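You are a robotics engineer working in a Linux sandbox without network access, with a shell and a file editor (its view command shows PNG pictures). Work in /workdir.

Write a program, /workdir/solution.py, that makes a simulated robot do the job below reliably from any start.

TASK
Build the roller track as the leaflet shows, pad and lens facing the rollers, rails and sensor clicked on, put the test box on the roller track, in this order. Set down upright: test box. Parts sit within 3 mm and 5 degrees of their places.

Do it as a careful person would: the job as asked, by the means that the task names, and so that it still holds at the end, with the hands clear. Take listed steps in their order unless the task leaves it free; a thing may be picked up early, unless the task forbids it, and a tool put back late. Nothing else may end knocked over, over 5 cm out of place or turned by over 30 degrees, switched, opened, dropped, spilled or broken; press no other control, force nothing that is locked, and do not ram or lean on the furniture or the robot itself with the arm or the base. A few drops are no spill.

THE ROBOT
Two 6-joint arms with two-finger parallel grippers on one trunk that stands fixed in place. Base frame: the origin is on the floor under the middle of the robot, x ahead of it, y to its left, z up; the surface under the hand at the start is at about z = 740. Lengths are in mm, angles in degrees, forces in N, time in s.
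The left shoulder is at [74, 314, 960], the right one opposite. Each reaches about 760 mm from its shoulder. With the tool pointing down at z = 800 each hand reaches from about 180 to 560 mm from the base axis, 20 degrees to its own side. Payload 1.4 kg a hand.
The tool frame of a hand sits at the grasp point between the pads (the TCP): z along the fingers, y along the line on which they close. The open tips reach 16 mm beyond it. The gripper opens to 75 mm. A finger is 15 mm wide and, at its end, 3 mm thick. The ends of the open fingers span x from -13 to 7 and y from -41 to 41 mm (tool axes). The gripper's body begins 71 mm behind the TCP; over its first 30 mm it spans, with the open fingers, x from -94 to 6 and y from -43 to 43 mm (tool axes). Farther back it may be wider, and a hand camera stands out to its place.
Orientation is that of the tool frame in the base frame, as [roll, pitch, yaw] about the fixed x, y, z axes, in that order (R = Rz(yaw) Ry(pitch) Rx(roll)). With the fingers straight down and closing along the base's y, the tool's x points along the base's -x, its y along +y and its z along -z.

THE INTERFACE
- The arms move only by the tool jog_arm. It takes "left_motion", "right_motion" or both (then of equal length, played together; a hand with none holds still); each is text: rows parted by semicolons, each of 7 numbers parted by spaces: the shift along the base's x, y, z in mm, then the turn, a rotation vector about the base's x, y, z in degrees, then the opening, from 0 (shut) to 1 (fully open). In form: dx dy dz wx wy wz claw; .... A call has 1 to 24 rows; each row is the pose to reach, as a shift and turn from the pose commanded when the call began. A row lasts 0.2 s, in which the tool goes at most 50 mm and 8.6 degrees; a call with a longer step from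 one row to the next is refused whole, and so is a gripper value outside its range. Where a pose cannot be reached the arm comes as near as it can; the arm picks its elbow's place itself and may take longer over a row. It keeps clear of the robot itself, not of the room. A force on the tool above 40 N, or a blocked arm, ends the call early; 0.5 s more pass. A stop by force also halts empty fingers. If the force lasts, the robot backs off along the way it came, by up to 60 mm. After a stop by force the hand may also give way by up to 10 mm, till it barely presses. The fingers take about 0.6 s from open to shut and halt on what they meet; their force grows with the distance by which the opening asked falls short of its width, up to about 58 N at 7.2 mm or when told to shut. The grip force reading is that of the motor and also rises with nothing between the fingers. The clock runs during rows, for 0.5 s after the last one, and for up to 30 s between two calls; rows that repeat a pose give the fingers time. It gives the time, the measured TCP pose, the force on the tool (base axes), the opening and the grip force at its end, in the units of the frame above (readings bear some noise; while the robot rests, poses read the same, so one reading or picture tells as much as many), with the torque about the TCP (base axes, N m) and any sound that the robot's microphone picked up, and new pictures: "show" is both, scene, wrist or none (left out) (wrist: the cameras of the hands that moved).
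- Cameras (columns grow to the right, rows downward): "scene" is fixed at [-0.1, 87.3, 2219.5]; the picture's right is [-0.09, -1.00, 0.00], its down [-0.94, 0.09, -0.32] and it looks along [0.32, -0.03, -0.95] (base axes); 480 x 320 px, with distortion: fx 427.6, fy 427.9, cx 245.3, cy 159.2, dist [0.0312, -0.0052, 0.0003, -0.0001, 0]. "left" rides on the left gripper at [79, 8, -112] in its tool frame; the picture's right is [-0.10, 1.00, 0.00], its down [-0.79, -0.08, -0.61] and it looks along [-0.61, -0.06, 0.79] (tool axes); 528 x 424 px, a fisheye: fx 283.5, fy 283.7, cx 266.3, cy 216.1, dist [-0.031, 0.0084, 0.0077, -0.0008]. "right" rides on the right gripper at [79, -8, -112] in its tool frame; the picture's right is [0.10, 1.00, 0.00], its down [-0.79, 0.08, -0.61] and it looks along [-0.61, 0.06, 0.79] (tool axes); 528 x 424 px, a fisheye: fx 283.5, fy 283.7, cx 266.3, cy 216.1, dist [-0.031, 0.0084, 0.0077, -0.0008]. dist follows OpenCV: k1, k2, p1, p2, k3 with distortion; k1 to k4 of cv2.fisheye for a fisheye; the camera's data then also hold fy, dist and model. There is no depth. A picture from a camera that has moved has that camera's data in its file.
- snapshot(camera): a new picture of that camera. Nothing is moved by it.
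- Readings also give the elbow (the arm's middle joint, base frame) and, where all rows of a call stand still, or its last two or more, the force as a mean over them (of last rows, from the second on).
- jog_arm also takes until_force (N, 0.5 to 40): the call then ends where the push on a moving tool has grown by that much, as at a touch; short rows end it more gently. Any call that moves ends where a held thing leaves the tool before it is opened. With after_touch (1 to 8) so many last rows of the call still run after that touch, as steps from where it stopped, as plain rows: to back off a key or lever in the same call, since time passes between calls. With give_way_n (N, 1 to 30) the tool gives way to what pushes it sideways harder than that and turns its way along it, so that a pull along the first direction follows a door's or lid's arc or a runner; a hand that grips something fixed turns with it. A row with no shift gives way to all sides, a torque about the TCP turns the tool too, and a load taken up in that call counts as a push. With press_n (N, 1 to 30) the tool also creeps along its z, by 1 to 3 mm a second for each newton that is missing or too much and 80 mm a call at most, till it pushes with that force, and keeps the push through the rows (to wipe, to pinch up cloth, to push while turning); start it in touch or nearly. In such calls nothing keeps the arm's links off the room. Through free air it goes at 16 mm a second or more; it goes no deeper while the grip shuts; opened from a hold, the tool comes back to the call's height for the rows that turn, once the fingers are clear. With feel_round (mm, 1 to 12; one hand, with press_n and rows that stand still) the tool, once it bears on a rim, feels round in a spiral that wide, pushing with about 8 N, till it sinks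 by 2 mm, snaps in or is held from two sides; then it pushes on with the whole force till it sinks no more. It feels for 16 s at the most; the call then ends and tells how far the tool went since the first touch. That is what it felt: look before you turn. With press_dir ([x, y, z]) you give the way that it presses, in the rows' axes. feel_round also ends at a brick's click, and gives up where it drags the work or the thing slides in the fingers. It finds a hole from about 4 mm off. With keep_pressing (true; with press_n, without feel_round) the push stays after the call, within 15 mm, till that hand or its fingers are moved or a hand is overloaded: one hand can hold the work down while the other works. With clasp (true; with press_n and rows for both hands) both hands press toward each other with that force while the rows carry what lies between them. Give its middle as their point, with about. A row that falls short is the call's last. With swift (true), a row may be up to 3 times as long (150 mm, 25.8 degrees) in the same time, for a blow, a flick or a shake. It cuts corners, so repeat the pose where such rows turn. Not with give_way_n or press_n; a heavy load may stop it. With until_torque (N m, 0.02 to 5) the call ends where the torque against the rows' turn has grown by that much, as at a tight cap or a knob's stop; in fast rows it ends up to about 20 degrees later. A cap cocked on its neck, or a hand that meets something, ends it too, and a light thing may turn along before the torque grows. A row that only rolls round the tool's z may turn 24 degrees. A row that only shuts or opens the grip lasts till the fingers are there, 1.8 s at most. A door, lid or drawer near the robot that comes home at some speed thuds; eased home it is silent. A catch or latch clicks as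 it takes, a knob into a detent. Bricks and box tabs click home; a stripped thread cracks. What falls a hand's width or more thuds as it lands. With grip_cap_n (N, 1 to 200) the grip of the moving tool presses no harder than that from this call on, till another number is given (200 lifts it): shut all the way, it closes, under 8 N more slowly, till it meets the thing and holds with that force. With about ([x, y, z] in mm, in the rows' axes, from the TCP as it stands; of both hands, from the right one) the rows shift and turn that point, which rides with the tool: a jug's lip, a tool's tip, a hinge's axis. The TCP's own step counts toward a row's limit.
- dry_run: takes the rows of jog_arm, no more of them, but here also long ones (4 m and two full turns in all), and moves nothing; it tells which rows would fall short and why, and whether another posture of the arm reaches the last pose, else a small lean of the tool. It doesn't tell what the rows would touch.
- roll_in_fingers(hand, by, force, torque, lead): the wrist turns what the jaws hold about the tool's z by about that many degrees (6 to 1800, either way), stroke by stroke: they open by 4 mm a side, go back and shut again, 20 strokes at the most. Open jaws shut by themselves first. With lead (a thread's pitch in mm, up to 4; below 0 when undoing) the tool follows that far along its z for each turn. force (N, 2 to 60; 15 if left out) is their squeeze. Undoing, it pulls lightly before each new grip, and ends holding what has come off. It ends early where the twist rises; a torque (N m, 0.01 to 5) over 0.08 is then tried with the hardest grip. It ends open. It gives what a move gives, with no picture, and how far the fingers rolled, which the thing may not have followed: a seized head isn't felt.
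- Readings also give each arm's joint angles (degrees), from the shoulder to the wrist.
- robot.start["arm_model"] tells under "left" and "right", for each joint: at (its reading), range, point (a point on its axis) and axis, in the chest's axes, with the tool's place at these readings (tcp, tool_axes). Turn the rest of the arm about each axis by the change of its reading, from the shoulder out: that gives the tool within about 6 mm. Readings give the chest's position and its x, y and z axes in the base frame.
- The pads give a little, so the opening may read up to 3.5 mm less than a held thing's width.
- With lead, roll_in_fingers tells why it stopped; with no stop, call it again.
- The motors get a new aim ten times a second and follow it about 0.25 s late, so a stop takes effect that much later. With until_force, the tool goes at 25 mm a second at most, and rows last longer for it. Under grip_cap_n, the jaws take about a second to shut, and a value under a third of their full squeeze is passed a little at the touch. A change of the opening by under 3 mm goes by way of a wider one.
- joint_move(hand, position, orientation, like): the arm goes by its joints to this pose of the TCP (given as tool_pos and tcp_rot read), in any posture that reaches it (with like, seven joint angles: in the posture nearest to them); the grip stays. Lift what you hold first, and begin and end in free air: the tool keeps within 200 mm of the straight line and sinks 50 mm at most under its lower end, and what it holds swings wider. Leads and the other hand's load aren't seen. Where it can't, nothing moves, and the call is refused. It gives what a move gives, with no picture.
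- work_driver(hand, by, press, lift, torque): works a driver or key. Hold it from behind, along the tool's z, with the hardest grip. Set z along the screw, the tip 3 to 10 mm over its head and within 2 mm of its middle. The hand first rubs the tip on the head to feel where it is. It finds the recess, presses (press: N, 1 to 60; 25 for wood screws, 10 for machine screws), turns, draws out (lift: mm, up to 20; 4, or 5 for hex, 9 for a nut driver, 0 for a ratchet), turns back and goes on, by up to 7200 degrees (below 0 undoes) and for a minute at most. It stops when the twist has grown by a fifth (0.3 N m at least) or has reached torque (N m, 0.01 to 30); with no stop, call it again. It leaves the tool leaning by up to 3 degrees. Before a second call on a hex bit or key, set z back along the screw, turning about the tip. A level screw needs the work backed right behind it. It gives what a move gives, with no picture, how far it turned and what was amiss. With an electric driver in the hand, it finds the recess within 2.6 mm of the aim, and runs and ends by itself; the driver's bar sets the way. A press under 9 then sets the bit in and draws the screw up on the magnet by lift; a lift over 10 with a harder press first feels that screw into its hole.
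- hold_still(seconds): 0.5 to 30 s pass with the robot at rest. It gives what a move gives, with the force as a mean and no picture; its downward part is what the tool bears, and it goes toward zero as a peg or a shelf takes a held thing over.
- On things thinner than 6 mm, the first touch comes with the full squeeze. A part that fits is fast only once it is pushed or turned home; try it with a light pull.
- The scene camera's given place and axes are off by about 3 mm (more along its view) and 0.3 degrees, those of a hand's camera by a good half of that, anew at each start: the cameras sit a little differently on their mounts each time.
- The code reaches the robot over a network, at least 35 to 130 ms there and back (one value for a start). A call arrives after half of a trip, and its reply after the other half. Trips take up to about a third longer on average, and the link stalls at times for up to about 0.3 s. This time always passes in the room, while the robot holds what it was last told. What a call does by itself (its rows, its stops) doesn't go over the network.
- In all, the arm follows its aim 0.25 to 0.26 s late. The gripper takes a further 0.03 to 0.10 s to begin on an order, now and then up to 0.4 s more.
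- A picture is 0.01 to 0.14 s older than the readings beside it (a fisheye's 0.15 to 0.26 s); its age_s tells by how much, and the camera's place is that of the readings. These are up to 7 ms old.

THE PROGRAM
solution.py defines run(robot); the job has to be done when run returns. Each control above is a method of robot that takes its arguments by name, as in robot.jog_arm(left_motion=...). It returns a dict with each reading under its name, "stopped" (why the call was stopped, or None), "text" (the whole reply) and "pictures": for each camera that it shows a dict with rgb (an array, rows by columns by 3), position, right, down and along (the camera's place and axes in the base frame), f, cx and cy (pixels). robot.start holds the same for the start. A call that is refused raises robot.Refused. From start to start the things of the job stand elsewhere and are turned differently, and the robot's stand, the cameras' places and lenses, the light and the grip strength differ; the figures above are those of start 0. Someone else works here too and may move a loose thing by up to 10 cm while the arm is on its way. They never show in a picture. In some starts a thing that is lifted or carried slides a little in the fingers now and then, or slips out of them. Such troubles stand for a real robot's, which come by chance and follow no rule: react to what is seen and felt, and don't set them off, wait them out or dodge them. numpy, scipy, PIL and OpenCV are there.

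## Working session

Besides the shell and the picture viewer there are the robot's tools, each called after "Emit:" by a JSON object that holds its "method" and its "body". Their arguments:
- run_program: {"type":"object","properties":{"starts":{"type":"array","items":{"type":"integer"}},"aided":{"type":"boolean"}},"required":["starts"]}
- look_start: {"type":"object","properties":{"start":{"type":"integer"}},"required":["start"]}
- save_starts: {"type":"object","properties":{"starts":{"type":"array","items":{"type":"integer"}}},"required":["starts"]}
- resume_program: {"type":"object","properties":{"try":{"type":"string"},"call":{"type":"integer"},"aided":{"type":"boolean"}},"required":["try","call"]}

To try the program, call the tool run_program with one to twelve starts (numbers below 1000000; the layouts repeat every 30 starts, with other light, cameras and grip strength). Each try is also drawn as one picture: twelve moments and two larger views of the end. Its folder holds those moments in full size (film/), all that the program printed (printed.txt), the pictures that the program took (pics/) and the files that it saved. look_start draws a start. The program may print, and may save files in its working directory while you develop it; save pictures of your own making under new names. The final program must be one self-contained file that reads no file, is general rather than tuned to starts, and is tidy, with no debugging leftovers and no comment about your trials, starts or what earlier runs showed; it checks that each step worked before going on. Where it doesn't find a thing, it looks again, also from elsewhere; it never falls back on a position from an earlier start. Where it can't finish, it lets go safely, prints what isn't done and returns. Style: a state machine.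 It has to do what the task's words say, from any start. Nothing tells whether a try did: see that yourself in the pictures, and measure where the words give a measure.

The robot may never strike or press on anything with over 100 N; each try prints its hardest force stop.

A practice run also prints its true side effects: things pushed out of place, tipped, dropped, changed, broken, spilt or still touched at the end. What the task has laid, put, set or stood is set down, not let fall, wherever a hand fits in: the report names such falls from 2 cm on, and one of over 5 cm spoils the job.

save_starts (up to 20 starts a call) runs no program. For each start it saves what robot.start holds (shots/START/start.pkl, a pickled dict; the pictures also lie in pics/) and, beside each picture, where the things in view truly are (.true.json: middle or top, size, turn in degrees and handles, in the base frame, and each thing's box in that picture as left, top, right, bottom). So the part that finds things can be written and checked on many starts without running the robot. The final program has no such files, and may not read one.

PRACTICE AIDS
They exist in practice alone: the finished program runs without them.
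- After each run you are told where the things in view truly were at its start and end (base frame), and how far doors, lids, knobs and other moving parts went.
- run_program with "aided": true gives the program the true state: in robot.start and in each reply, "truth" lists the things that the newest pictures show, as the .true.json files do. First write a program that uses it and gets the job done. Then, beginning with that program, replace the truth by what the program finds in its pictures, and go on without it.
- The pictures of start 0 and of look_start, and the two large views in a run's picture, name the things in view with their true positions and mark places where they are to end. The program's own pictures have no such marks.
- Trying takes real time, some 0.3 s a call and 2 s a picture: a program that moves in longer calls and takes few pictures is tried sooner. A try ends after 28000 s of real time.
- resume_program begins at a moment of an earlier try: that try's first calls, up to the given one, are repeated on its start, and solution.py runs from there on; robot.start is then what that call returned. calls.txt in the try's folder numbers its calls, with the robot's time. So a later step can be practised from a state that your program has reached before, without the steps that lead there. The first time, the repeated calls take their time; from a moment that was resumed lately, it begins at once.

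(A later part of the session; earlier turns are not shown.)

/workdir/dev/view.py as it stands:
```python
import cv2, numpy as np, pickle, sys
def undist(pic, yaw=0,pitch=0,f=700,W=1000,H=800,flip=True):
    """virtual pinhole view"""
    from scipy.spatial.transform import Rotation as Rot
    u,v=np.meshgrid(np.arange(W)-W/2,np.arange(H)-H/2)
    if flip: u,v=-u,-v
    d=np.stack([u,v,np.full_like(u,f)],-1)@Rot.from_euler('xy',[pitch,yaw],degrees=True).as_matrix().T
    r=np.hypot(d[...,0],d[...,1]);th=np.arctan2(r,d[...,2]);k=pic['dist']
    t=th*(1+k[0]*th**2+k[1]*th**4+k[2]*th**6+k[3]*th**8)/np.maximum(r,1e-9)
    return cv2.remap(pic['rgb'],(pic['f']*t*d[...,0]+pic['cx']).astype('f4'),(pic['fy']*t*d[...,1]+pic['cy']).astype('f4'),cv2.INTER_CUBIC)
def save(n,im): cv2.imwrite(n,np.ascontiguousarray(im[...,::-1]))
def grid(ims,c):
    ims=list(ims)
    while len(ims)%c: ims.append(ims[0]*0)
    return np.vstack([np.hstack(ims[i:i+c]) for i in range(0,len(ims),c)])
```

```bash
cd /workdir/dev; cat vis.py; cat fitframe.py
```

```text
import numpy as np, cv2
from scipy.spatial.transform import Rotation as Rot
TABLE = 740.0

def rot(v): return cv2.Rodrigues(np.radians(np.asarray(v, float)))[0]
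def rvec(R): return Rot.from_matrix(R).as_rotvec(degrees=True)
def pose(p=(0, 0, 0), R=None):
    T = np.eye(4); T[:3, 3] = p
    if R is not None: T[:3, :3] = R
    return T
def inv(T): return pose(-T[:3, :3].T @ T[:3, 3], T[:3, :3].T)
def carry(T, P): return np.asarray(P, float) @ T[:3, :3].T + T[:3, 3]
def flat(x, y, yaw, z=TABLE): return pose((x, y, z), rot((0, 0, yaw)))
def twist(d): return pose(d[:3], rot(d[3:]))
def untwist(T): return np.r_[T[:3, 3], rvec(T[:3, :3])]

class View:
    def __init__(self, pic):
        self.rgb = np.ascontiguousarray(pic['rgb'])
        self.f, self.c = np.array([pic['f'], pic['fy']]), np.array([pic['cx'], pic['cy']])
        self.k, self.fisheye = np.asarray(pic['dist'], float), pic['model'] == 'fisheye'
        U, _, Vt = np.linalg.svd(np.array([pic['right'], pic['down'], pic['along']], float).T)
        self.T = pose(pic['position'], U @ Vt)
        self.img = cv2.GaussianBlur(self.rgb.astype(np.float32), (0, 0), 0.6)
        self.free = np.ones(self.rgb.shape[:2], bool)
    def project(self, P):
        k = self.k
        if self.fisheye:
            r = np.maximum(np.hypot(P[..., 0], P[..., 1]), 1e-9)
            a = np.minimum(np.arctan2(r, P[..., 2]), 1.5); s = a * a
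            g = a * (1 + s * (k[0] + s * (k[1] + s * (k[2] + s * k[3])))) / r
            return P[..., :2] * g[..., None] * self.f + self.c
        q = P[..., :2] / np.maximum(P[..., 2:], 1.0)
        s = np.minimum((q * q).sum(-1), 2.0)
        x, y = q[..., 0], q[..., 1]
        t = np.stack([2 * k[2] * x * y + k[3] * (s + 2 * x * x), k[2] * (s + 2 * y * y) + 2 * k[3] * x * y], -1)
        return (q * (1 + s * (k[0] + s * (k[1] + s * k[4])))[..., None] + t) * self.f + self.c
    def rays(self, uv):
        goal = (np.asarray(uv, float) - self.c) / self.f
        q = goal.copy()
        for _ in range(6):
            if self.fisheye:
                a = np.maximum(np.linalg.norm(q, axis=-1, keepdims=True), 1e-9)
                d = np.concatenate([q * np.sin(a) / a, np.cos(a)], -1)
            else:
                d = np.concatenate([q, np.ones_like(q[..., :1])], -1)
            q = q + goal - (self.project(d * 100) - self.c) / self.f
        return d / np.linalg.norm(d, axis=-1, keepdims=True)
    def sees(self, uv):
        h, w = self.free.shape
        u, v = np.rint(uv[..., 0]).astype(int), np.rint(uv[..., 1]).astype(int)
        ok = (u > 2) & (v > 2) & (u < w - 3) & (v < h - 3)
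        return ok & self.free[np.clip(v, 0, h - 1), np.clip(u, 0, w - 1)]

def pick(img, uv):
    uv = np.asarray(uv, np.float32)
    return cv2.remap(img, uv[..., 0], uv[..., 1], cv2.INTER_LINEAR, borderMode=cv2.BORDER_REPLICATE)

class Shape:
    """Boxes (x0,x1,y0,y1,z0,z1) and cylinders (axis, centre, radius, half length), with drawn edges."""
    def __init__(self, boxes=(), cyls=(), lines=(), rings=(), step=3.0, counts=None):
        self.boxes = np.sort(np.array(boxes, float).reshape(-1, 3, 2), axis=2)
        self.cyls, self.step = [(a, np.array(c, float), r, h) for a, c, r, h in cyls], step
        self.counts = [] if counts is None else counts
        self._i = 0
        P, T = [], []
        for a, b in lines:
            a, b = np.array(a, float), np.array(b, float)
            L = np.linalg.norm(b - a); n = self._count(L / step)
            P.append(a + np.outer((np.arange(n) + .5) / n, b - a)); T.append(np.tile((b - a) / L, (n, 1)))
        for ax, c, r in rings:
            n = self._count(max(10, 2 * np.pi * r / step)); t = np.arange(n) * 2 * np.pi / n
            e1, e2 = np.eye(3)[(ax + 1) % 3], np.eye(3)[(ax + 2) % 3]
            P.append(np.array(c) + r * (np.outer(np.cos(t), e1) + np.outer(np.sin(t), e2)))
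            T.append(np.outer(-np.sin(t), e1) + np.outer(np.cos(t), e2))
        self.P, self.T = np.vstack(P), np.vstack(T)
        self.sides = [self._count(2 * h / step) for _, _, _, h in self.cyls]
    def _count(self, x):
        if self._i == len(self.counts): self.counts.append(max(1, int(round(x))))
        self._i += 1
        return self.counts[self._i - 1]
    def outline(self, eye):
        P, T = [self.P], [self.T]
        for (ax, c, r, h), n in zip(self.cyls, self.sides):
            e = np.eye(3)[ax]; d = (eye - c) * (1 - e); D = max(np.linalg.norm(d), r * 1.01); d = d / D
            side = np.cross(e, d) * np.sqrt(1 - (r / D) ** 2)
            along = np.outer(((np.arange(n) + .5) / n * 2 - 1) * h, e)
            for s in (1, -1):
                P.append(c + r * (d * r / D + s * side) + along); T.append(np.tile(e, (n, 1)))
        return np.vstack(P), np.vstack(T)
    def hides(self, eye, P, grow=-0.15):
        d = P - eye; d[np.abs(d) < 1e-9] = 1e-9
        end = 1 - 0.3 / np.linalg.norm(d, axis=1)
        hid = np.zeros(len(P), bool)
        if len(self.boxes):
            a = (self.boxes[:, :, 0] - grow - eye)[None] / d[:, None]
            b = (self.boxes[:, :, 1] + grow - eye)[None] / d[:, None]
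            t0, t1 = np.minimum(a, b).max(2), np.maximum(a, b).min(2)
            hid |= ((t0 < t1) & (t0 < end[:, None]) & (t1 > 0)).any(1)
        for ax, c, r, h in self.cyls:
            o = eye - c; i = [(ax + 1) % 3, (ax + 2) % 3]
            A = (d[:, i] ** 2).sum(1); B = d[:, i] @ o[i]
            disc = B * B - A * (o[i] @ o[i] - (r + grow) ** 2); root = np.sqrt(np.maximum(disc, 0))
            a, b = (-h - grow - o[ax]) / d[:, ax], (h + grow - o[ax]) / d[:, ax]
            t0, t1 = np.maximum((-B - root) / A, np.minimum(a, b)), np.minimum((root - B) / A, np.maximum(a, b))
            hid |= (disc > 0) & (t0 < t1) & (t0 < end) & (t1 > 0)
        return hid

def box_lines(b, skip=()):
    """The twelve edges of a box, less those that touch the faces named in skip ('x0', 'z1', ...)."""
    b = np.array(b, float).reshape(3, 2); out = []
    for ax in range(3):
        i, j = (ax + 1) % 3, (ax + 2) % 3
        for m in (0, 1):
            for n in (0, 1):
                if 'xyz'[i] + str(m) in skip or 'xyz'[j] + str(n) in skip: continue
                p = np.zeros((2, 3)); p[:, ax] = b[ax]; p[:, i] = b[i, m]; p[:, j] = b[j, n]
                out.append(p)
    return out

def visible(view, shape, M, others=()):
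    """M: shape -> camera."""
    eye = inv(M)[:3, 3]
    P, T = shape.outline(eye)
    Pc = carry(M, P); uv = view.project(Pc)
    t = view.project(Pc + T @ M[:3, :3].T * 0.2) - uv
    L = np.linalg.norm(t, axis=1)
    idx = np.flatnonzero(view.sees(uv) & (L * np.linalg.norm(Pc, axis=1) > 0.2 * 0.3 * view.f[0]))
    idx = idx[~shape.hides(eye, P[idx])]
    for other, Mo in others:
        Mi = inv(Mo)
        idx = idx[~other.hides(Mi[:3, 3], carry(Mi, Pc[idx]), 1.0)]
    n = np.stack([-t[idx, 1], t[idx, 0]], 1) / L[idx, None]
    return idx, P[idx], uv[idx], n

def edges_near(view, uv, n, reach, keep=4):
    s = np.arange(-reach - 2, reach + 2.1, 1.0)
    line = uv[:, None] + s[None, :, None] * n[:, None]
    t = np.stack([n[:, 1], -n[:, 0]], 1)[:, None]
    prof = (pick(view.img, line) + pick(view.img, line + 1.2 * t) + pick(view.img, line - 1.2 * t)) / 3
    g = np.sqrt(((prof[:, 2:] - prof[:, :-2]) ** 2).mean(2)) / 2
    a, b, c = g[:, :-2], g[:, 1:-1], g[:, 2:]
    peak = np.where((b >= a) & (b > c) & view.sees(line[:, 2:-2]), b, 0)
    off = s[2:-2] + 0.5 * (a - c) / np.minimum(a - 2 * b + c, -1e-6)
    best = np.argsort(-peak, axis=1)[:, :keep]
    return np.take_along_axis(off, best, 1), np.take_along_axis(peak, best, 1)

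def soft_match(off, strength, sigma):
    w = np.clip((strength - 1.5) / 5, 0, 1) * np.exp(-0.5 * np.minimum((off / sigma) ** 2, 60))
    tot = w.sum(1)
    return (w * off).sum(1) / np.maximum(tot, 1e-9), tot / (tot + 0.15)

def jacobian(view, M, P, n):
    """d(normal pixel offset)/d(twist in the shape's own frame: mm, degrees)."""
    Pc = carry(M, P); uv = view.project(Pc)
    g = np.stack([((view.project(Pc + 0.05 * M[:3, i]) - uv) * n).sum(1) / 0.05 for i in range(3)], 1)
    return np.hstack([g, np.cross(P, g) * np.pi / 180])

def draw(view, items, s=2, others=()):
    im = cv2.resize(view.rgb, None, fx=s, fy=s, interpolation=cv2.INTER_CUBIC)
    for shape, M in items:
        _, P, uv, n = visible(view, shape, M, others)
        if not len(uv): continue
        off, st = edges_near(view, uv, n, 3); r, w = soft_match(off, st, 0.8)
        for p, ww in zip(uv, w):
            cv2.circle(im, tuple(np.rint(((p + .5) * s - .5) * 16).astype(int).tolist()), 12, (0, 255, 0) if ww > .5 else (255, 0, 0), -1, cv2.LINE_AA, 4)
    return im

def edge_maps(view, blur):
    gx = cv2.Sobel(view.img, -1, 1, 0, scale=1 / 8); gy = cv2.Sobel(view.img, -1, 0, 1, scale=1 / 8)
    xx, yy, xy = (gx * gx).mean(2), (gy * gy).mean(2), (gx * gy).mean(2)
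    mag = np.sqrt(xx + yy); ang = np.arctan2(2 * xy, xx - yy)
    s = np.clip((mag - 1.5) / 6, 0, 1) * view.free
    return np.stack([cv2.GaussianBlur((s * np.cos(ang - k * np.pi / 4)).astype(np.float32), (0, 0), blur) for k in range(8)])

def search(view, shape, M, moves, others=(), blur=1.5, top=5):
    """moves: list of (twist in camera frame, values); scores every combination."""
    _, P, uv, n = visible(view, shape, M, others)
    k = max(1, len(P) // 350); P, uv, n = P[::k], uv[::k], n[::k]
    maps = edge_maps(view, blur); h, w = maps.shape[1:]
    o = np.rint(np.arctan2(n[:, 1], n[:, 0]) * 8 / np.pi).astype(int) % 8
    Pc = carry(M, P)
    J = np.array([view.project(carry(twist(np.array(d, float) * .1), Pc)) - uv for d, _ in moves], np.float32) * 10
    G = np.stack(np.meshgrid(*[v for _, v in moves], indexing='ij'), -1).reshape(-1, len(moves)).astype(np.float32)
    u = np.clip(uv[:, 0].astype(np.float32) + .5 + G @ J[:, :, 0], 0, w - 1).astype(np.int32)
    v = np.clip(uv[:, 1].astype(np.float32) + .5 + G @ J[:, :, 1], 0, h - 1).astype(np.int32)
    score = maps[o[None], v, u].mean(1)
    out = []
    for _ in range(top):
        b = score.argmax()
        out.append(twist(G[b] @ np.array([d for d, _ in moves], float)) @ M)
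        score[np.hypot(u[:, ::8] - u[b, ::8], v[:, ::8] - v[b, ::8]).mean(1) < 5] = -1
    return out

def refine(view, shape, M, info=None, M0=None, others=(), sigmas=(3, 2, 1.4, 1, .7, .7)):
    M0 = M if M0 is None else M0
    info = np.eye(6) * 1e-3 if info is None else info
    for sigma in sigmas:
        _, P, uv, n = visible(view, shape, M, others)
        if len(P) < 8: return M, 0.0, 0, info
        off, st = edges_near(view, uv, n, int(2.5 * sigma + 1.5))
        J = jacobian(view, M, P, n); e = untwist(inv(M0) @ M); d = np.zeros(6)
        for _ in range(4):
            r, w = soft_match(off - (J @ d)[:, None], st, sigma)
            H = (J.T * w) @ J / (sigma + .5) ** 2
            d = d + np.linalg.solve(H + info, J.T @ (w * r) / (sigma + .5) ** 2 - info @ (e + d))
        M = M @ twist(d)
    return M, w.mean(), len(w), H
from vis import *
from view import *
np.set_printoptions(precision=2,suppress=True,linewidth=200)
L=pickle.load(open('../runs/004_start24/log.pkl','rb'))
par=dict(H=53,pitch=42,sw=4.5,sz=39.5,ch=1.5,x0=-158,x1=186,ws=162,ww=7,wz=28,yi=62,yo=72,fy=88,fz=4,pa=-105,pb=105,py=67,pr=3,ph=14,
  ca=-130,cb=126,cw=7,cz=20,px=63,pw=14,p0=88,p1=112,pz=52,gy=100,gw=4,gh=10)
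def frame(p,counts=None):
    g=type('o',(),p); B=[];Ls=[];C=[];Rg=[]
    cuts=[((k-3)*g.pitch,g.sw,g.sz) for k in range(7)]+[(g.ws,g.ww,g.wz)]
    prof=[(g.x0,0),(g.x0,g.H)]
    for x,w,z in cuts: prof+=[(x-w-g.ch,g.H),(x-w,g.H-g.ch),(x-w,z),(x+w,z),(x+w,g.H-g.ch),(x+w+g.ch,g.H)]
    prof+=[(g.x1,g.H),(g.x1,0)]
    for s in (1,-1):
        a=g.x0
        for x,w,z in cuts:
            B+=[(a,x-w,s*g.yi,s*g.yo,0,g.H-g.ch/2),(x-w,x+w,s*g.yi,s*g.yo,0,z)];a=x+w
        B+=[(a,g.x1,s*g.yi,s*g.yo,0,g.H-g.ch/2),(g.x0,g.x1,s*g.yo,s*g.fy,0,g.fz)]
        for y in (g.yi,g.yo):
            for i,(a,b) in enumerate(zip(prof,prof[1:])):
                if i>0 and (i-1)%6 in (1,5) and i<len(prof)-2: continue
                Ls.append([(a[0],s*y,a[1]),(b[0],s*y,b[1])])
        for i,a in enumerate(prof):
            Ls.append([(a[0],s*g.yi,a[1]),(a[0],s*g.yo,a[1])])
        Ls.append([(g.x0,s*g.yi,0),(g.x1,s*g.yi,0)])
        Ls+=box_lines((g.x0,g.x1,s*g.yo,s*g.fy,0,g.fz),['y0'])
        for x in (g.pa,g.pb):
            C.append((2,(x,s*g.py,g.H+g.ph/2),g.pr,g.ph/2)); Rg.append((2,(x,s*g.py,g.H+g.ph),g.pr))
    for x in (g.ca,g.cb):
        b=(x-g.cw,x+g.cw,-g.yi,g.yi,0,g.cz);B.append(b);Ls+=box_lines(b,['y0','y1'])
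    b=(g.px-g.pw,g.px+g.pw,g.p0,g.p1,0,g.pz);B.append(b);Ls+=box_lines(b,['z0'])
    b=(g.px-g.gw,g.px+g.gw,g.gy-g.gw,g.gy+g.gw,g.pz,g.pz+g.gh);B.append(b);Ls+=box_lines(b)
    return Shape(B,C,Ls,Rg,step=2.5,counts=counts)
def gmask(c):
    ims=np.array([l[2]['pictures'][c]['rgb'].mean(2) for l in L if l[1]==c])
    m=(np.percentile(ims,90,axis=0)<112).astype('u1')
    return cv2.dilate(m,np.ones((7,7),'u1'))==0
if __name__=='__main__':
    mk={c:gmask(c) for c in ['left','right']}
    F=flat(405,-91,-90); S=frame(par); V=[]
    for i in list(range(19))+[38,39,40,41]:
        l=L[i]; v=View(l[2]['pictures'][l[1]]); v.free=mk[l[1]]
        M=inv(v.T)@F
        c=search(v,S,M,[((0,0,0,1,0,0),np.arange(-7,7.1,.6)),((0,0,0,0,1,0),np.arange(-7,7.1,.6)),((0,0,0,0,0,1),np.arange(-4,4.1,2)),((0,0,1,0,0,0),[-10,0,10])])
        R=[refine(v,S,m,sigmas=(4,3,2,2,1.5,1.5)) for m in c]; b=max(R,key=lambda r:r[1]*r[2])
        V.append([i,v,b[0]])
    names=[k for k in par if k!='pitch']
    for it,sigma in enumerate([4,4,3,3,3,2,2,2,2,1.5,1.5,1.5,1,1,1,1,.7,.7,.7,.7,.7,.7]):
        S=frame(par); D=[frame({**par,k:par[k]+.02},S.counts) for k in names]
        n=len(names);H=np.eye(n+6*len(V))*1e-3;g=np.zeros(len(H));ws=[]
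        for j,(i,v,M) in enumerate(V):
            idx,P,uv,nn=visible(v,S,M); eye=inv(M)[:3,3]
            off,st=edges_near(v,uv,nn,int(2.5*sigma+1.5)); r,w=soft_match(off,st,sigma)
            J=jacobian(v,M,P,nn)
            Jp=np.stack([(((d.outline(eye)[0][idx]-P)/.02)*J[:,:3]).sum(1) for d in D],1)
            A=np.hstack([Jp,J]); ii=np.r_[np.arange(n),n+6*j+np.arange(6)]
            H[np.ix_(ii,ii)]+=(A.T*w)@A; g[ii]+=A.T@(w*r); ws.append(w.mean())
        d=np.linalg.solve(H,g)*1.5
        for k,x in zip(names,d): par[k]+=x
        for j,e in enumerate(V): e[2]=e[2]@twist(d[n+6*j:n+6*j+6])
    print({k:round(float(x),2) for k,x in par.items()}); print(np.array(ws))
    S=frame(par)
    for i,v,M in V:
        Tt=F@inv(M); l=L[i];h=l[1]
        tcp=np.array(l[3][h+'_tool_pos']); E=Tt@inv(v.T)
        print(i,h,'dTCP',carry(E,tcp)-tcp,'drot',rvec(E[:3,:3]),np.delete(l[3][h+'_joint angles'],2).round())
    pickle.dump((par,[(i,M) for i,v,M in V]),open('frame.pkl','wb'))
    save('/tmp/a.png',np.vstack([draw(V[k][1],[(S,V[k][2])],3)[::-1,::-1][560:] for k in (2,14)]))
```

```bash
cd /workdir/dev; cat fitall.py; cat view.py base0.py; cat e1.py | head -60; cat t5.py | head -60
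```

```text
import os; os.environ['OMP_NUM_THREADS']='1';os.environ['OPENBLAS_NUM_THREADS']='1'
from fitframe import *
p0,Ms=pickle.load(open('frame.pkl','rb'))
p0.update(cw=7,ca=-142.5,cb=134,fz=2.5,ch=1.5,cz=15)
for k in ['H','sz','wz','pz']: p0[k]+=1.5
def rail(p,counts=None):
    g=type('o',(),p); b=(-g.l,g.l,-g.w,g.w,0,g.h)
    return Shape([b],[],box_lines(b),[(2,(g.a,0,g.h),g.r),(2,(g.b,0,g.h),g.r)],2.5,counts)
def stop(p,counts=None):
    g=type('o',(),p); b=(-g.w,g.w,-g.l,g.l,0,g.h); c=(-g.w-g.t,-g.w,-g.pl,g.pl,g.z0,g.z1)
    return Shape([b,c],[],box_lines(b)+box_lines(c),[],2.5,counts)
def sensor(p,counts=None):
    g=type('o',(),p); b=(-g.l,g.l,-g.w,g.w,0,g.h)
    return Shape([b],[],box_lines(b),[(2,(0,g.ly,g.h+1),g.r)],1.5,counts)
def box(p,counts=None):
    g=type('o',(),p); b=(-g.l,g.l,-g.w,g.w,0,g.h)
    return Shape([b],[],box_lines(b),[],3,counts)
def cradle(p,counts=None):
    g=type('o',(),p); B=[(-g.bx,g.bx,-g.by,g.by,0,g.bz)];Ls=box_lines(B[0]);C=[];Rg=[]
    for s in (1,-1):
        e=[-g.wy]+[v for k in range(7) for v in ((k-3)*42-g.sw,(k-3)*42+g.sw)]+[g.wy]
        B.append((s*g.xi,s*g.xo,-g.wy,g.wy,g.bz,g.sz))
        for a,b in zip(e[::2],e[1::2]):
            B.append((s*g.xi,s*g.xo,a,b,g.sz,g.h)); Ls+=box_lines(B[-1],['z0'])
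    for k in range(7):
        y=(k-3)*42
        C+=[(0,(0,y,g.z),g.r,g.l)]
        for s in (1,-1):
            C+=[(0,(s*(g.l+g.al)/2,y,g.z),g.ar,(g.al-g.l)/2)];Rg+=[(0,(s*g.l,y,g.z),g.r),(0,(s*g.al,y,g.z),g.ar)]
    return Shape(B,C,Ls,Rg,3,counts)
pr=dict(l=143,w=7,h=26,a=-105,b=105,r=3.3)
O=[('frame',frame,p0,[405,-91,-90]),('rail',rail,dict(pr),[266,-192,-91]),('rail2',rail,dict(pr),[378,82,-171]),
 ('stop',stop,dict(w=7,l=76,h=62,t=4,pl=45,z0=25,z1=50),[474,-413.6,168]),('sensor',sensor,dict(l=11,w=9,h=48,ly=4,r=2),[205,-204,-105]),
 ('box',box,dict(l=65,w=27.5,h=70),[321,-419,92]),
 ('cradle',cradle,dict(bx=78,by=145,bz=6,xi=62,xo=72,wy=145,sw=4.5,sz=22,h=29,z=26,r=12.5,l=59,al=72,ar=4),[331,209,-92])]
mk={c:gmask(c) for c in ['left','right']}
V=[];Ms=dict(Ms)
def WT(o): return flat(*o[3])
Ss=[o[1](o[2]) for o in O]
for i in range(42):
    l=L[i];h=l[1]; v=View(l[2]['pictures'][h]); v.free=mk[h]
    if i in Ms: C=Ms[i]@inv(WT(O[0]))
    else:
        tcp=np.array(l[3][h+'_tool_pos']); a=np.degrees(np.arctan2(tcp[1]-(300 if h=='left' else -300),tcp[0]-60))
        E=pose(tcp+[0,0,-4],rot([0,0,-1.5 if h=='left' else -.8])@rot(rot([0,0,a])@[0,2.0 if h=='left' else 2.8,0]))@pose(-tcp)
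        C=inv(E@v.T)
        k=6 if h=='left' else 1 if i<23 else 5 if i<26 else 3
        c=search(v,Ss[k],C@WT(O[k]),[((0,0,0,1,0,0),np.arange(-3,3.1,.4)),((0,0,0,0,1,0),np.arange(-3,3.1,.4)),((0,0,0,0,0,1),np.arange(-2,2.1,1)),((0,0,1,0,0,0),[-5,0,5])],top=1)
        C=c[0]@inv(WT(O[k]))
    V.append([i,v,C])
names=[(j,k) for j,o in enumerate(O) for k in o[2] if k not in('pitch','ch')]+[(j,k) for j in range(1,len(O)) for k in range(3)]
for it,sigma in enumerate([2.5,2.5,2,2,1.5,1.5,1.5,1,1,1,1,.7,.7,.7,.7,.7]):
    Ss=[o[1](o[2]) for o in O]
    D=[O[j][1]({**O[j][2],k:O[j][2][k]+.02},Ss[j].counts) if isinstance(k,str) else None for j,k in names]
    n=len(names);H=np.eye(n+6*len(V))*.3;g=np.zeros(len(H))
    for m,(i,v,C) in enumerate(V):
      for j,o in enumerate(O):
        M=C@WT(o)
        idx,P,uv,nn=visible(v,Ss[j],M,[(Ss[a],C@WT(O[a])) for a in range(len(O)) if a!=j]); eye=inv(M)[:3,3]
        k=np.linalg.norm(P-eye,axis=1)<330;idx,P,uv,nn=idx[k],P[k],uv[k],nn[k]
        if len(P)<10: continue
        off,st=edges_near(v,uv,nn,int(2.5*sigma+1.5)); r,w=soft_match(off,st,sigma)
        J=jacobian(v,M,P,nn); cols=[];ii=[]
        for a,(jj,k) in enumerate(names):
            if jj!=j: continue
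            ii.append(a)
            if isinstance(k,str): cols.append((((D[a].outline(eye)[0][idx]-P)/.02)*J[:,:3]).sum(1))
            else: cols.append(J[:,5] if k==2 else J[:,:3]@WT(o)[k,:3])
        A=np.hstack([np.stack(cols,1),jacobian(v,C@flat(405,-91,0),carry(inv(flat(405,-91,0))@WT(o),P),nn)]); ii=np.r_[ii,n+6*m+np.arange(6)]
        H[np.ix_(ii,ii)]+=(A.T*w)@A; g[ii]+=A.T@(w*r)
    d=np.linalg.solve(H,g)*1.5
    for (j,k),x in zip(names,d):
        O[j][2 if isinstance(k,str) else 3][k]+=x
    for m,e in enumerate(V): e[2]=e[2]@flat(405,-91,0)@twist(d[n+6*m:n+6*m+6])@inv(flat(405,-91,0))
for o in O: print(o[0],{k:round(float(x),2) for k,x in o[2].items()},np.array(o[3]))
pickle.dump(([(o[0],o[2],o[3]) for o in O],[(i,C) for i,v,C in V]),open('all.pkl','wb'))
Ss=[o[1](o[2]) for o in O]
def dr(k): return draw(V[k][1],[(s,V[k][2]@WT(o)) for s,o in zip(Ss,O)],3)[::-1,::-1]
save('/tmp/a.png',np.vstack([dr(32)[600:1200,200:1400],np.hstack([dr(30)[650:1250,650:1250],dr(20)[650:1250,650:1250]])]))
import cv2, numpy as np, pickle, sys
def undist(pic, yaw=0,pitch=0,f=700,W=1000,H=800,flip=True):
    """virtual pinhole view"""
    from scipy.spatial.transform import Rotation as Rot
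    u,v=np.meshgrid(np.arange(W)-W/2,np.arange(H)-H/2)
    if flip: u,v=-u,-v
    d=np.stack([u,v,np.full_like(u,f)],-1)@Rot.from_euler('xy',[pitch,yaw],degrees=True).as_matrix().T
    r=np.hypot(d[...,0],d[...,1]);th=np.arctan2(r,d[...,2]);k=pic['dist']
    t=th*(1+k[0]*th**2+k[1]*th**4+k[2]*th**6+k[3]*th**8)/np.maximum(r,1e-9)
    return cv2.remap(pic['rgb'],(pic['f']*t*d[...,0]+pic['cx']).astype('f4'),(pic['fy']*t*d[...,1]+pic['cy']).astype('f4'),cv2.INTER_CUBIC)
def save(n,im): cv2.imwrite(n,np.ascontiguousarray(im[...,::-1]))
def grid(ims,c):
    ims=list(ims)
    while len(ims)%c: ims.append(ims[0]*0)
    return np.vstack([np.hstack(ims[i:i+c]) for i in range(0,len(ims),c)])
import pickle, os, time
import numpy as np
import cv2
from scipy.spatial.transform import Rotation as Rot
np.set_printoptions(precision=1,suppress=True,linewidth=160)
def rot(v): return Rot.from_rotvec(np.asarray(v,float),degrees=True).as_matrix()
def rvec(R): return Rot.from_matrix(R).as_rotvec(degrees=True)
DOWN=np.diag([-1.,1.,-1.])
def tool(yaw=0,pitch=0,roll=0):
    return rot([0,0,yaw])@rot([roll,0,0])@rot([0,-pitch,0])@DOWN
class X:
    def __init__(s,robot):
        s.r=robot; s.last=robot.start; s.log=[]; s.claw={'left':1,'right':1}
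    def pose(s,h):
        return np.array(s.last[h+'_tool_pos']),Rot.from_euler('xyz',s.last[h+'_tcp_rot'],degrees=True).as_matrix()
    def go(s,h,p,R=None,claw=None,step=40,**kw):
        p0,R0=s.pose(h)
        d=np.array(p,float)-p0; w=np.zeros(3) if R is None else rvec(R@R0.T)
        if claw is not None: s.claw[h]=claw
        n=int(max(1,np.ceil(np.linalg.norm(d)/step),np.ceil(np.linalg.norm(w)/8)))
        rows=';'.join(' '.join('%.2f'%v for v in [*(d*k/n),*(w*k/n),s.claw[h]]) for k in range(1,n+1))
        s.last=s.r.jog_arm(**{h+'_motion':rows},**kw)
        p1,R1=s.pose(h)
        print(h,'go',np.array(p),'err',p1-p,(rvec(R1@R.T) if R is not None else ''),s.last['stopped'],'F',s.last[h+'_wrist_force'],'w',s.last[h+'_grip_width'],s.last[h+'_joint angles'],s.last['clock'])
        return s.last
    def snap(s,c,tag=''):
        r=s.r.snapshot(camera=c)
        s.log.append((tag,c,r,{k:v for k,v in s.last.items() if k!='pictures'}))
        return r
    def save(s):
        pickle.dump(s.log,open('log.pkl','wb'))
def run(robot):
    x=X(robot)
    print(os.getcwd(),os.listdir('.'),os.path.exists('/workdir/dev'))
    print([a for a in dir(robot) if a[0]!='_'])
    x.go('left',[250,450,1000],tool(0))
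    print(x.last['text'])
    r=x.snap('scene'); print(r.keys()); print(r['text'])
    for p,pit in [([520,-60,1000],60),([520,-160,1000],60),([520,-260,1000],60),([540,-260,900],60),([540,-160,900],60),([540,-60,900],60)]:
        x.go('right',p,tool(0,pit))
        x.snap('right')
    x.go('right',[400,-90,950],tool(0,20))
    x.snap('right')
    x.go('right',[400,-90,880],tool(0,0))
    x.snap('right')
    x.go('right',[450,-170,880],tool(0,10))
    x.snap('right')
    x.go('right',[400,-300,950],tool(0,0))
    x.snap('scene')
    x.save()
from vis import *
from view import *
np.set_printoptions(precision=1,suppress=True,linewidth=200)
MOUNT={'left':pose((79,7.8,-111.7),rot((-28.46,-31.37,91.74))),'right':pose((79,-7.8,-111.7),rot((-30.58,-27.71,81.06)))}
if __name__=='__main__':
  ims=[]
  for h in MOUNT:
    st=[pickle.load(open(f'../shots/{s}/start.pkl','rb'))['pictures'][h] for s in range(30)]
    v=View(st[0]); med=np.median([p['rgb'] for p in st],0).astype('u1'); s=5
    Mi=inv(MOUNT[h])
    z,a=np.meshgrid(np.arange(-100,30,1/s),np.arange(-80,80,1/s),indexing='ij')
    im=pick(med,v.project(carry(Mi,np.stack([0*a+6,a,z],-1))))
    z,a=np.meshgrid(np.arange(-100,30,1/s),np.arange(-100,20,1/s),indexing='ij')
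    im2=pick(med,v.project(carry(Mi,np.stack([a,0*a+(-37.5 if h=='left' else 37.5),z],-1))))
    for m,o in((im,80),(im2,100)):
      m[:]=(255*(m/255)**.6).astype('u1')
      for k in range(-100,81,10):
        cv2.line(m,(int((o+k)*s),0),(int((o+k)*s),700),(255,0,0),1);cv2.putText(m,str(k),(int((o+k)*s)+2,640),0,.4,(255,0,0))
        cv2.line(m,(0,int((100+k)*s)),(900,int((100+k)*s)),(255,0,0));cv2.putText(m,str(k),(2,int((100+k)*s)-2),0,.4,(255,0,0))
    ims.append(np.hstack([im,im2]))
  save('/tmp/a.png',ims[0])
```

```bash
cd /workdir/dev; cat ../shots/24/pics/000_scene.true.json | head -c 3500; echo; ls ../shots/24/pics ../runs/004_start24; python3 -c "
import pickle
a=pickle.load(open('all.pkl','rb'))
print(type(a), len(a))
for x in a:
    print(type(x), str(x)[:1800])
print(pickle.load(open('frame.pkl','rb'))[0])
"
```

```text
{"time_s": 0.0, "things": [{"name": "track roller", "centre": [205.0, 213.0, 766.0], "size": [25.0, 25.0, 144.0], "yaw": 178.0, "tilt": 90, "foot_top_z": [751.0, 781.0], "box": [178, 53, 196, 94]}, {"name": "track roller", "centre": [247.0, 212.0, 766.0], "size": [25.0, 25.0, 144.0], "yaw": 178.0, "tilt": 90, "foot_top_z": [751.0, 781.0], "box": [192, 49, 210, 90]}, {"name": "track roller", "centre": [331.0, 209.0, 766.0], "size": [25.0, 25.0, 144.0], "yaw": 178.0, "tilt": 90, "foot_top_z": [751.0, 781.0], "box": [219, 46, 236, 82]}, {"name": "track roller", "centre": [373.0, 208.0, 766.0], "size": [25.0, 25.0, 144.0], "yaw": 178.0, "tilt": 90, "foot_top_z": [751.0, 781.0], "box": [230, 41, 249, 79]}, {"name": "track roller", "centre": [415.0, 207.0, 766.0], "size": [25.0, 25.0, 144.0], "yaw": 178.0, "tilt": 90, "foot_top_z": [751.0, 781.0], "box": [243, 36, 262, 75]}, {"name": "brake roller", "centre": [289.0, 210.0, 766.0], "size": [25.0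, 25.0, 144.0], "yaw": 178.0, "tilt": 90, "foot_top_z": [751.0, 781.0], "box": [205, 45, 223, 86]}, {"name": "track roller", "centre": [457.0, 205.0, 766.0], "size": [25.0, 25.0, 144.0], "yaw": 178.0, "tilt": 90, "foot_top_z": [751.0, 781.0], "box": [255, 32, 275, 71]}, {"name": "end stop", "centre": [476.0, -414.0, 771.0], "size": [18.0, 152.0, 62.0], "yaw": 168.0, "tilt": 0, "foot_top_z": [740.0, 802.0], "box": [340, 210, 363, 269]}, {"name": "guide rail", "centre": [378.0, 82.0, 753.0], "size": [286.0, 14.0, 26.0], "yaw": -171.0, "tilt": 0, "foot_top_z": [740.0, 766.0], "box": [211, 88, 259, 118]}, {"name": "guide rail", "centre": [266.0, -192.0, 753.0], "size": [286.0, 14.0, 26.0], "yaw": -91.0, "tilt": 0, "foot_top_z": [740.0, 766.0], "box": [237, 157, 270, 239]}, {"name": "photo sensor", "centre": [205.0, -204.0, 765.0], "size": [22.0, 18.0, 50.0], "yaw": -105.0, "tilt": 0, "foot_top_z": [740.0, 790.0], "box": [227, 194, 235, 205]}, {"name": "test box", "centre": [321.0, -419.0, 775.0], "size": [130.0, 55.0, 70.0], "yaw": 92.0, "tilt": 0, "foot_top_z": [740.0, 810.0], "box": [279, 232, 322, 290]}, {"name": "roller track", "top": [405.0, -91.0, 796.0], "size": [296.0, 120.0], "yaw": -90.0}, {"name": "roller cradle", "centre": [330.0, 209.0, 754.0], "size": [156.0, 290.0, 29.0], "yaw": -92.0, "tilt": 0, "foot_top_z": [740.0, 769.0], "box": [175, 30, 275, 100]}, {"name": "leaflet", "centre": [696.0, -161.0, 873.0], "size": [420.0, 193.0, 265.0], "yaw": -86.0, "tilt": 0, "foot_top_z": [740.0, 1005.0], "box": [322, 14, 492, 211]}]}
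../runs/004_start24:
calls.txt
film
film.png
log.pkl
pics
printed.txt
solution.py
steps.pkl

../shots/24/pics:
000_left.json
000_left.png
000_left.true.json
000_right.json
000_right.png
000_right.true.json
000_scene.json
000_scene.png
000_scene.true.json
<class 'tuple'> 2
<class 'list'> [('frame', {'H': np.float64(55.79498176953429), 'pitch': 42, 'sw': np.float64(4.417041059564906), 'sz': np.float64(37.73827496776622), 'ch': 1.5, 'x0': np.float64(-155.95546592469387), 'x1': np.float64(186.75933701689303), 'ws': np.float64(160.98311733206677), 'ww': np.float64(7.607007140407349), 'wz': np.float64(25.7764559742685), 'yi': np.float64(61.99466003711727), 'yo': np.float64(71.93693982851269), 'fy': np.float64(86.599559604636), 'fz': np.float64(0.6714277298455634), 'pa': np.float64(-104.90272713869734), 'pb': np.float64(105.11850052048634), 'py': np.float64(66.97159309342561), 'pr': np.float64(2.913188622206964), 'ph': np.float64(13.241985032035462), 'ca': np.float64(-143.21242999699064), 'cb': np.float64(134.8187984149755), 'cw': np.float64(7.624086022747244), 'cz': np.float64(15.060010434564628), 'px': np.float64(63.09382423454739), 'pw': np.float64(13.664461598875564), 'p0': np.float64(87.312701197606), 'p1': np.float64(112.45991709244632), 'pz': np.float64(55.48180282285064), 'gy': np.float64(100.08286544106053), 'gw': np.float64(3.6977638505335246), 'gh': np.float64(11.018390563743457)}, [405, -91, -90]), ('rail', {'l': np.float64(141.34486308010372), 'w': np.float64(6.95128259192286), 'h': np.float64(24.445555098387338), 'a': np.float64(-104.99001717479828), 'b': np.float64(104.42543528617874), 'r': np.float64(3.28087738899572)}, [np.float64(265.9221146855958), np.float64(-192.03823342900677), np.float64(-90.7939591845617)]), ('rail2', {'l': np.float64(142.13458702291982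), 'w': np.float64(7.138619089991441), 'h': np.float64(24.266683998964794), 'a': np.float64(-105.46752842258053), 'b': np.float64(104.18534630608187), 'r': np.float64(3.202176485545264)}, [np.float64(377.1813776239894), np.float64(82.26863721797947), np.float64(-170.93799669686518)]), ('
<class 'list'> [(0, array([[-8.25080557e-02,  9.96570011e-01, -6.37448877e-03,
         1.24840661e+02],
       [ 8.13263294e-01,  7.10259449e-02,  5.77544916e-01,
        -8.50386103e+02],
       [ 5.76016697e-01,  4.24679703e-02, -8.16334022e-01,
         6.53828051e+02],
       [ 0.00000000e+00,  0.00000000e+00,  0.00000000e+00,
         1.00000000e+00]])), (1, array([[-7.25603105e-02,  9.95374130e-01, -6.29709684e-02,
         1.73476284e+02],
       [ 5.01038429e-01,  9.09710567e-02,  8.60630443e-01,
        -9.40904326e+02],
       [ 8.62377814e-01,  3.08967370e-02, -5.05321579e-01,
         3.10297465e+02],
       [ 0.00000000e+00,  0.00000000e+00,  0.00000000e+00,
         1.00000000e+00]])), (2, array([[-8.55898217e-02,  9.95518310e-01, -4.02203504e-02,
         2.21264452e+02],
       [ 5.63181750e-01,  8.16413127e-02,  8.22290103e-01,
        -9.10264712e+02],
       [ 8.21888496e-01,  4.77282960e-02, -5.67645409e-01,
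         3.08338439e+02],
       [ 0.00000000e+00,  0.00000000e+00,  0.00000000e+00,
         1.00000000e+00]])), (3, array([[-4.15488270e-01,  9.08540407e-01, -4.38614463e-02,
         2.25168771e+02],
       [ 3.73280109e-01,  2.14282448e-01,  9.02632258e-01,
        -9.08069678e+02],
       [ 8.29476617e-01,  3.58660509e-01, -4.28171906e-01,
         2.12626490e+02],
       [ 0.00000000e+00,  0.00000000e+00,  0.00000000e+00,
         1.00000000e+00]])), (4, array([[-9.06843186e-01,  4.21116047e-01,  1.72253090e-02,
         4.03056005e+02],
       [ 3.02307409e-01,  6.21432150e-01,  7.22794793e-01,
        -6.58302483e+02],
       [ 2.93676125e-01,  6.60668871e-01, -6.90848012e-01,
         7.40146969e+02],
       [ 0.00000000e+00,  0.00000000e+00,  0.00000000e+00,
         1.00000000e+00]])), (5, array([[-9.95260759e-01,  9.38683979e-02,  2.53918385e-02,
 
{'H': np.float64(54.21346204835566), 'pitch': 42, 'sw': np.float64(4.414042755950979), 'sz': np.float64(36.56343559000135), 'ch': np.float64(0.27558877578334445), 'x0': np.float64(-156.21150703662587), 'x1': np.float64(186.97536034240278), 'ws': np.float64(161.04336396636404), 'ww': np.float64(7.680727701707262), 'wz': np.float64(24.47647132706082), 'yi': np.float64(62.066611647772206), 'yo': np.float64(72.18942518397607), 'fy': np.float64(87.10746556299377), 'fz': np.float64(-0.5005318699109145), 'pa': np.float64(-104.98353450780128), 'pb': np.float64(105.08138632446838), 'py': np.float64(67.10016373868535), 'pr': np.float64(2.920643389206326), 'ph': np.float64(13.803674352664025), 'ca': np.float64(-135.53859000905646), 'cb': np.float64(127.06450975574447), 'cw': np.float64(0.1274395644620209), 'cz': np.float64(13.938462333453943), 'px': np.float64(63.108850640459124), 'pw': np.float64(13.655448360425709), 'p0': np.float64(87.28479495040463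), 'p1': np.float64(112.484977264787), 'pz': np.float64(54.60671570404449), 'gy': np.float64(99.97002411464965), 'gw': np.float64(3.656447497945078), 'gh': np.float64(11.02827527217497)}
```

View /workdir/start0/pics/000_scene.png

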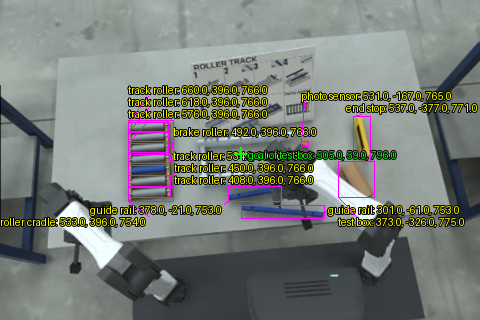

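```bash
cd /workdir/dev; cat > /tmp/m.py <<'E'
import sys; sys.path.insert(0,'/workdir/dev')
from view import *
L=pickle.load(open('../runs/004_start24/log.pkl','rb'))
ims=[L[i][2]['pictures'][L[i][1]]['rgb'][::-1,::-1] for i in (0,8,14,20,24,30,32,35,39)]
save('/tmp/a.png',grid(ims,3))
import json
for s in range(30):
    t=json.load(open(f'../shots/{s}/pics/000_scene.true.json'))['things']
    d={}
    for o in t:
        if 'roller'==o['name'][-6:]: continue
        c=o.get('centre',o.get('top')); d.setdefault(o['name'],[]).append('%d,%d,%d'%(c[0],c[1],o['yaw']))
    print(s,' '.join(k.split()[-1][:3]+':'+'|'.join(v) for k,v in sorted(d.items())))
E
python3 /tmp/m.py
```

```text
0 sto:537,-377,-88 rai:301,-61,-100|378,-21,-85 sen:531,-167,-114 cra:533,396,-90 tra:505,59,-90 box:373,-326,-161
1 sto:597,-441,-118 rai:292,-12,103|213,-123,-90 sen:317,-238,-38 cra:466,311,-63 tra:455,-41,-90 box:345,-405,113
2 sto:754,-204,-119 rai:347,89,-95|437,109,-89 sen:548,-211,97 cra:499,427,-97 tra:555,109,-90 box:416,-203,-104
3 sto:559,-302,-64 rai:248,-70,73|316,148,178 sen:278,-421,57 cra:400,271,-83 tra:405,-41,-90 box:265,-296,163
4 sto:531,-401,28 rai:210,-167,-92|255,-74,92 lea:727,-184,-94 sen:401,-129,174 cra:371,206,-84 tra:405,-91,-90 box:381,-446,14
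5 sto:383,-435,79 rai:256,-146,96|329,-137,-92 sen:632,-380,-57 cra:407,230,-81 tra:455,-91,-90 box:454,-335,36
6 sto:467,-105,3 rai:265,-432,88|293,-97,-98 lea:703,-196,-85 sen:594,-494,-120 cra:455,206,-72 tra:455,-91,-90 box:493,-343,100
7 sto:545,-183,44 rai:323,106,87|377,58,-90 sen:510,96,-138 cra:542,460,-98 tra:505,109,-90 box:408,-222,51
8 sto:301,-364,-12 rai:242,-46,87|293,-18,-87 sen:565,-260,-38 cra:417,241,-98 tra:455,-41,-90 box:413,-504,-46
9 sto:262,-279,174 rai:274,-24,-84|196,-10,-89 lea:670,-28,-102 sen:467,-275,154 cra:332,330,-99 tra:405,9,-90 box:441,-428,-4
10 sto:463,-184,16 rai:305,-14,-92|369,80,-92 sen:650,37,175 cra:511,434,-68 tra:505,109,-90 box:473,-366,163
11 sto:528,13,7 rai:306,-7,-91|370,-65,78 sen:532,-282,-139 cra:507,315,-113 tra:505,9,-90 box:580,-441,-1
12 sto:275,-497,144 rai:281,-69,73|378,-387,-177 sen:671,-290,-42 cra:449,171,-90 tra:455,-141,-90 box:466,-516,20
13 sto:613,-371,-32 rai:327,-83,-93|396,-123,84 sen:589,-262,8 cra:482,253,-94 tra:505,-41,-90 box:413,-426,-115
14 sto:569,-292,-92 rai:248,99,-91|326,53,-87 sen:594,-196,-171 cra:536,340,-78 tra:455,9,-90 box:360,-306,69
15 sto:493,45,-14 rai:282,-2,82|352,77,-92 sen:297,-330,104 cra:502,351,-81 tra:505,9,-90 box:395,-338,-39
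16 sto:415,-355,61 rai:282,-75,-91|353,1,-79 sen:645,-38,148 cra:495,351,-76 tra:505,9,-90 box:484,-220,16
17 sto:403,-471,-150 rai:302,94,-82|368,-55,-91 sen:478,-73,-7 tra:505,-41,-90 box:386,-343,171
18 sto:387,-415,-77 rai:240,8,-96|310,-49,-79 sen:418,-83,121 cra:462,285,-98 tra:455,-41,-90 box:441,-272,-148
19 sto:481,-248,-23 rai:301,-45,79|378,-16,-89 sen:354,-370,-18 cra:525,319,-108 tra:505,9,-90 box:354,-282,20
20 sto:445,-366,127 rai:227,69,92|290,92,-100 sen:262,-323,90 cra:412,399,-115 tra:455,59,-90 box:433,-242,170
21 sto:400,-301,-171 rai:282,136,95|341,103,-86 sen:501,112,54 cra:469,428,-113 tra:505,109,-90 box:576,-178,57
22 sto:312,-541,150 rai:250,-143,-87|329,-185,-85 sen:579,-163,-131 cra:408,167,-71 tra:455,-141,-90 box:429,-521,113
23 sto:538,-367,26 rai:322,-147,-71|622,62,-87 sen:253,-336,-66 cra:405,291,-85 tra:455,-41,-90 box:374,-398,56
24 sto:476,-414,168 rai:378,82,-171|266,-192,-91 lea:696,-161,-86 sen:205,-204,-105 cra:330,209,-92 tra:405,-91,-90 box:321,-419,92
25 sto:530,-223,-98 rai:284,45,-89|347,103,-101 sen:531,-8,-152 cra:538,405,-68 tra:505,59,-90 box:418,-356,-26
26 sto:469,-364,-158 rai:276,-112,-89|339,-90,-89 sen:410,-221,-44 cra:441,232,-92 tra:455,-41,-90 box:245,-376,-91
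27 sto:360,-401,159 rai:268,-74,-94|318,-68,-93 sen:367,-265,108 cra:460,274,-118 tra:455,-41,-90 box:507,-331,150
28 sto:352,-330,109 rai:274,46,86|480,-216,-12 sen:448,114,170 cra:445,384,-70 tra:455,59,-90 box:570,-329,4
29 sto:452,-152,-4 rai:179,125,-91|248,113,-75 sen:209,-151,66 cra:411,438,-103 tra:405,109,-90 box:314,-155,23
```

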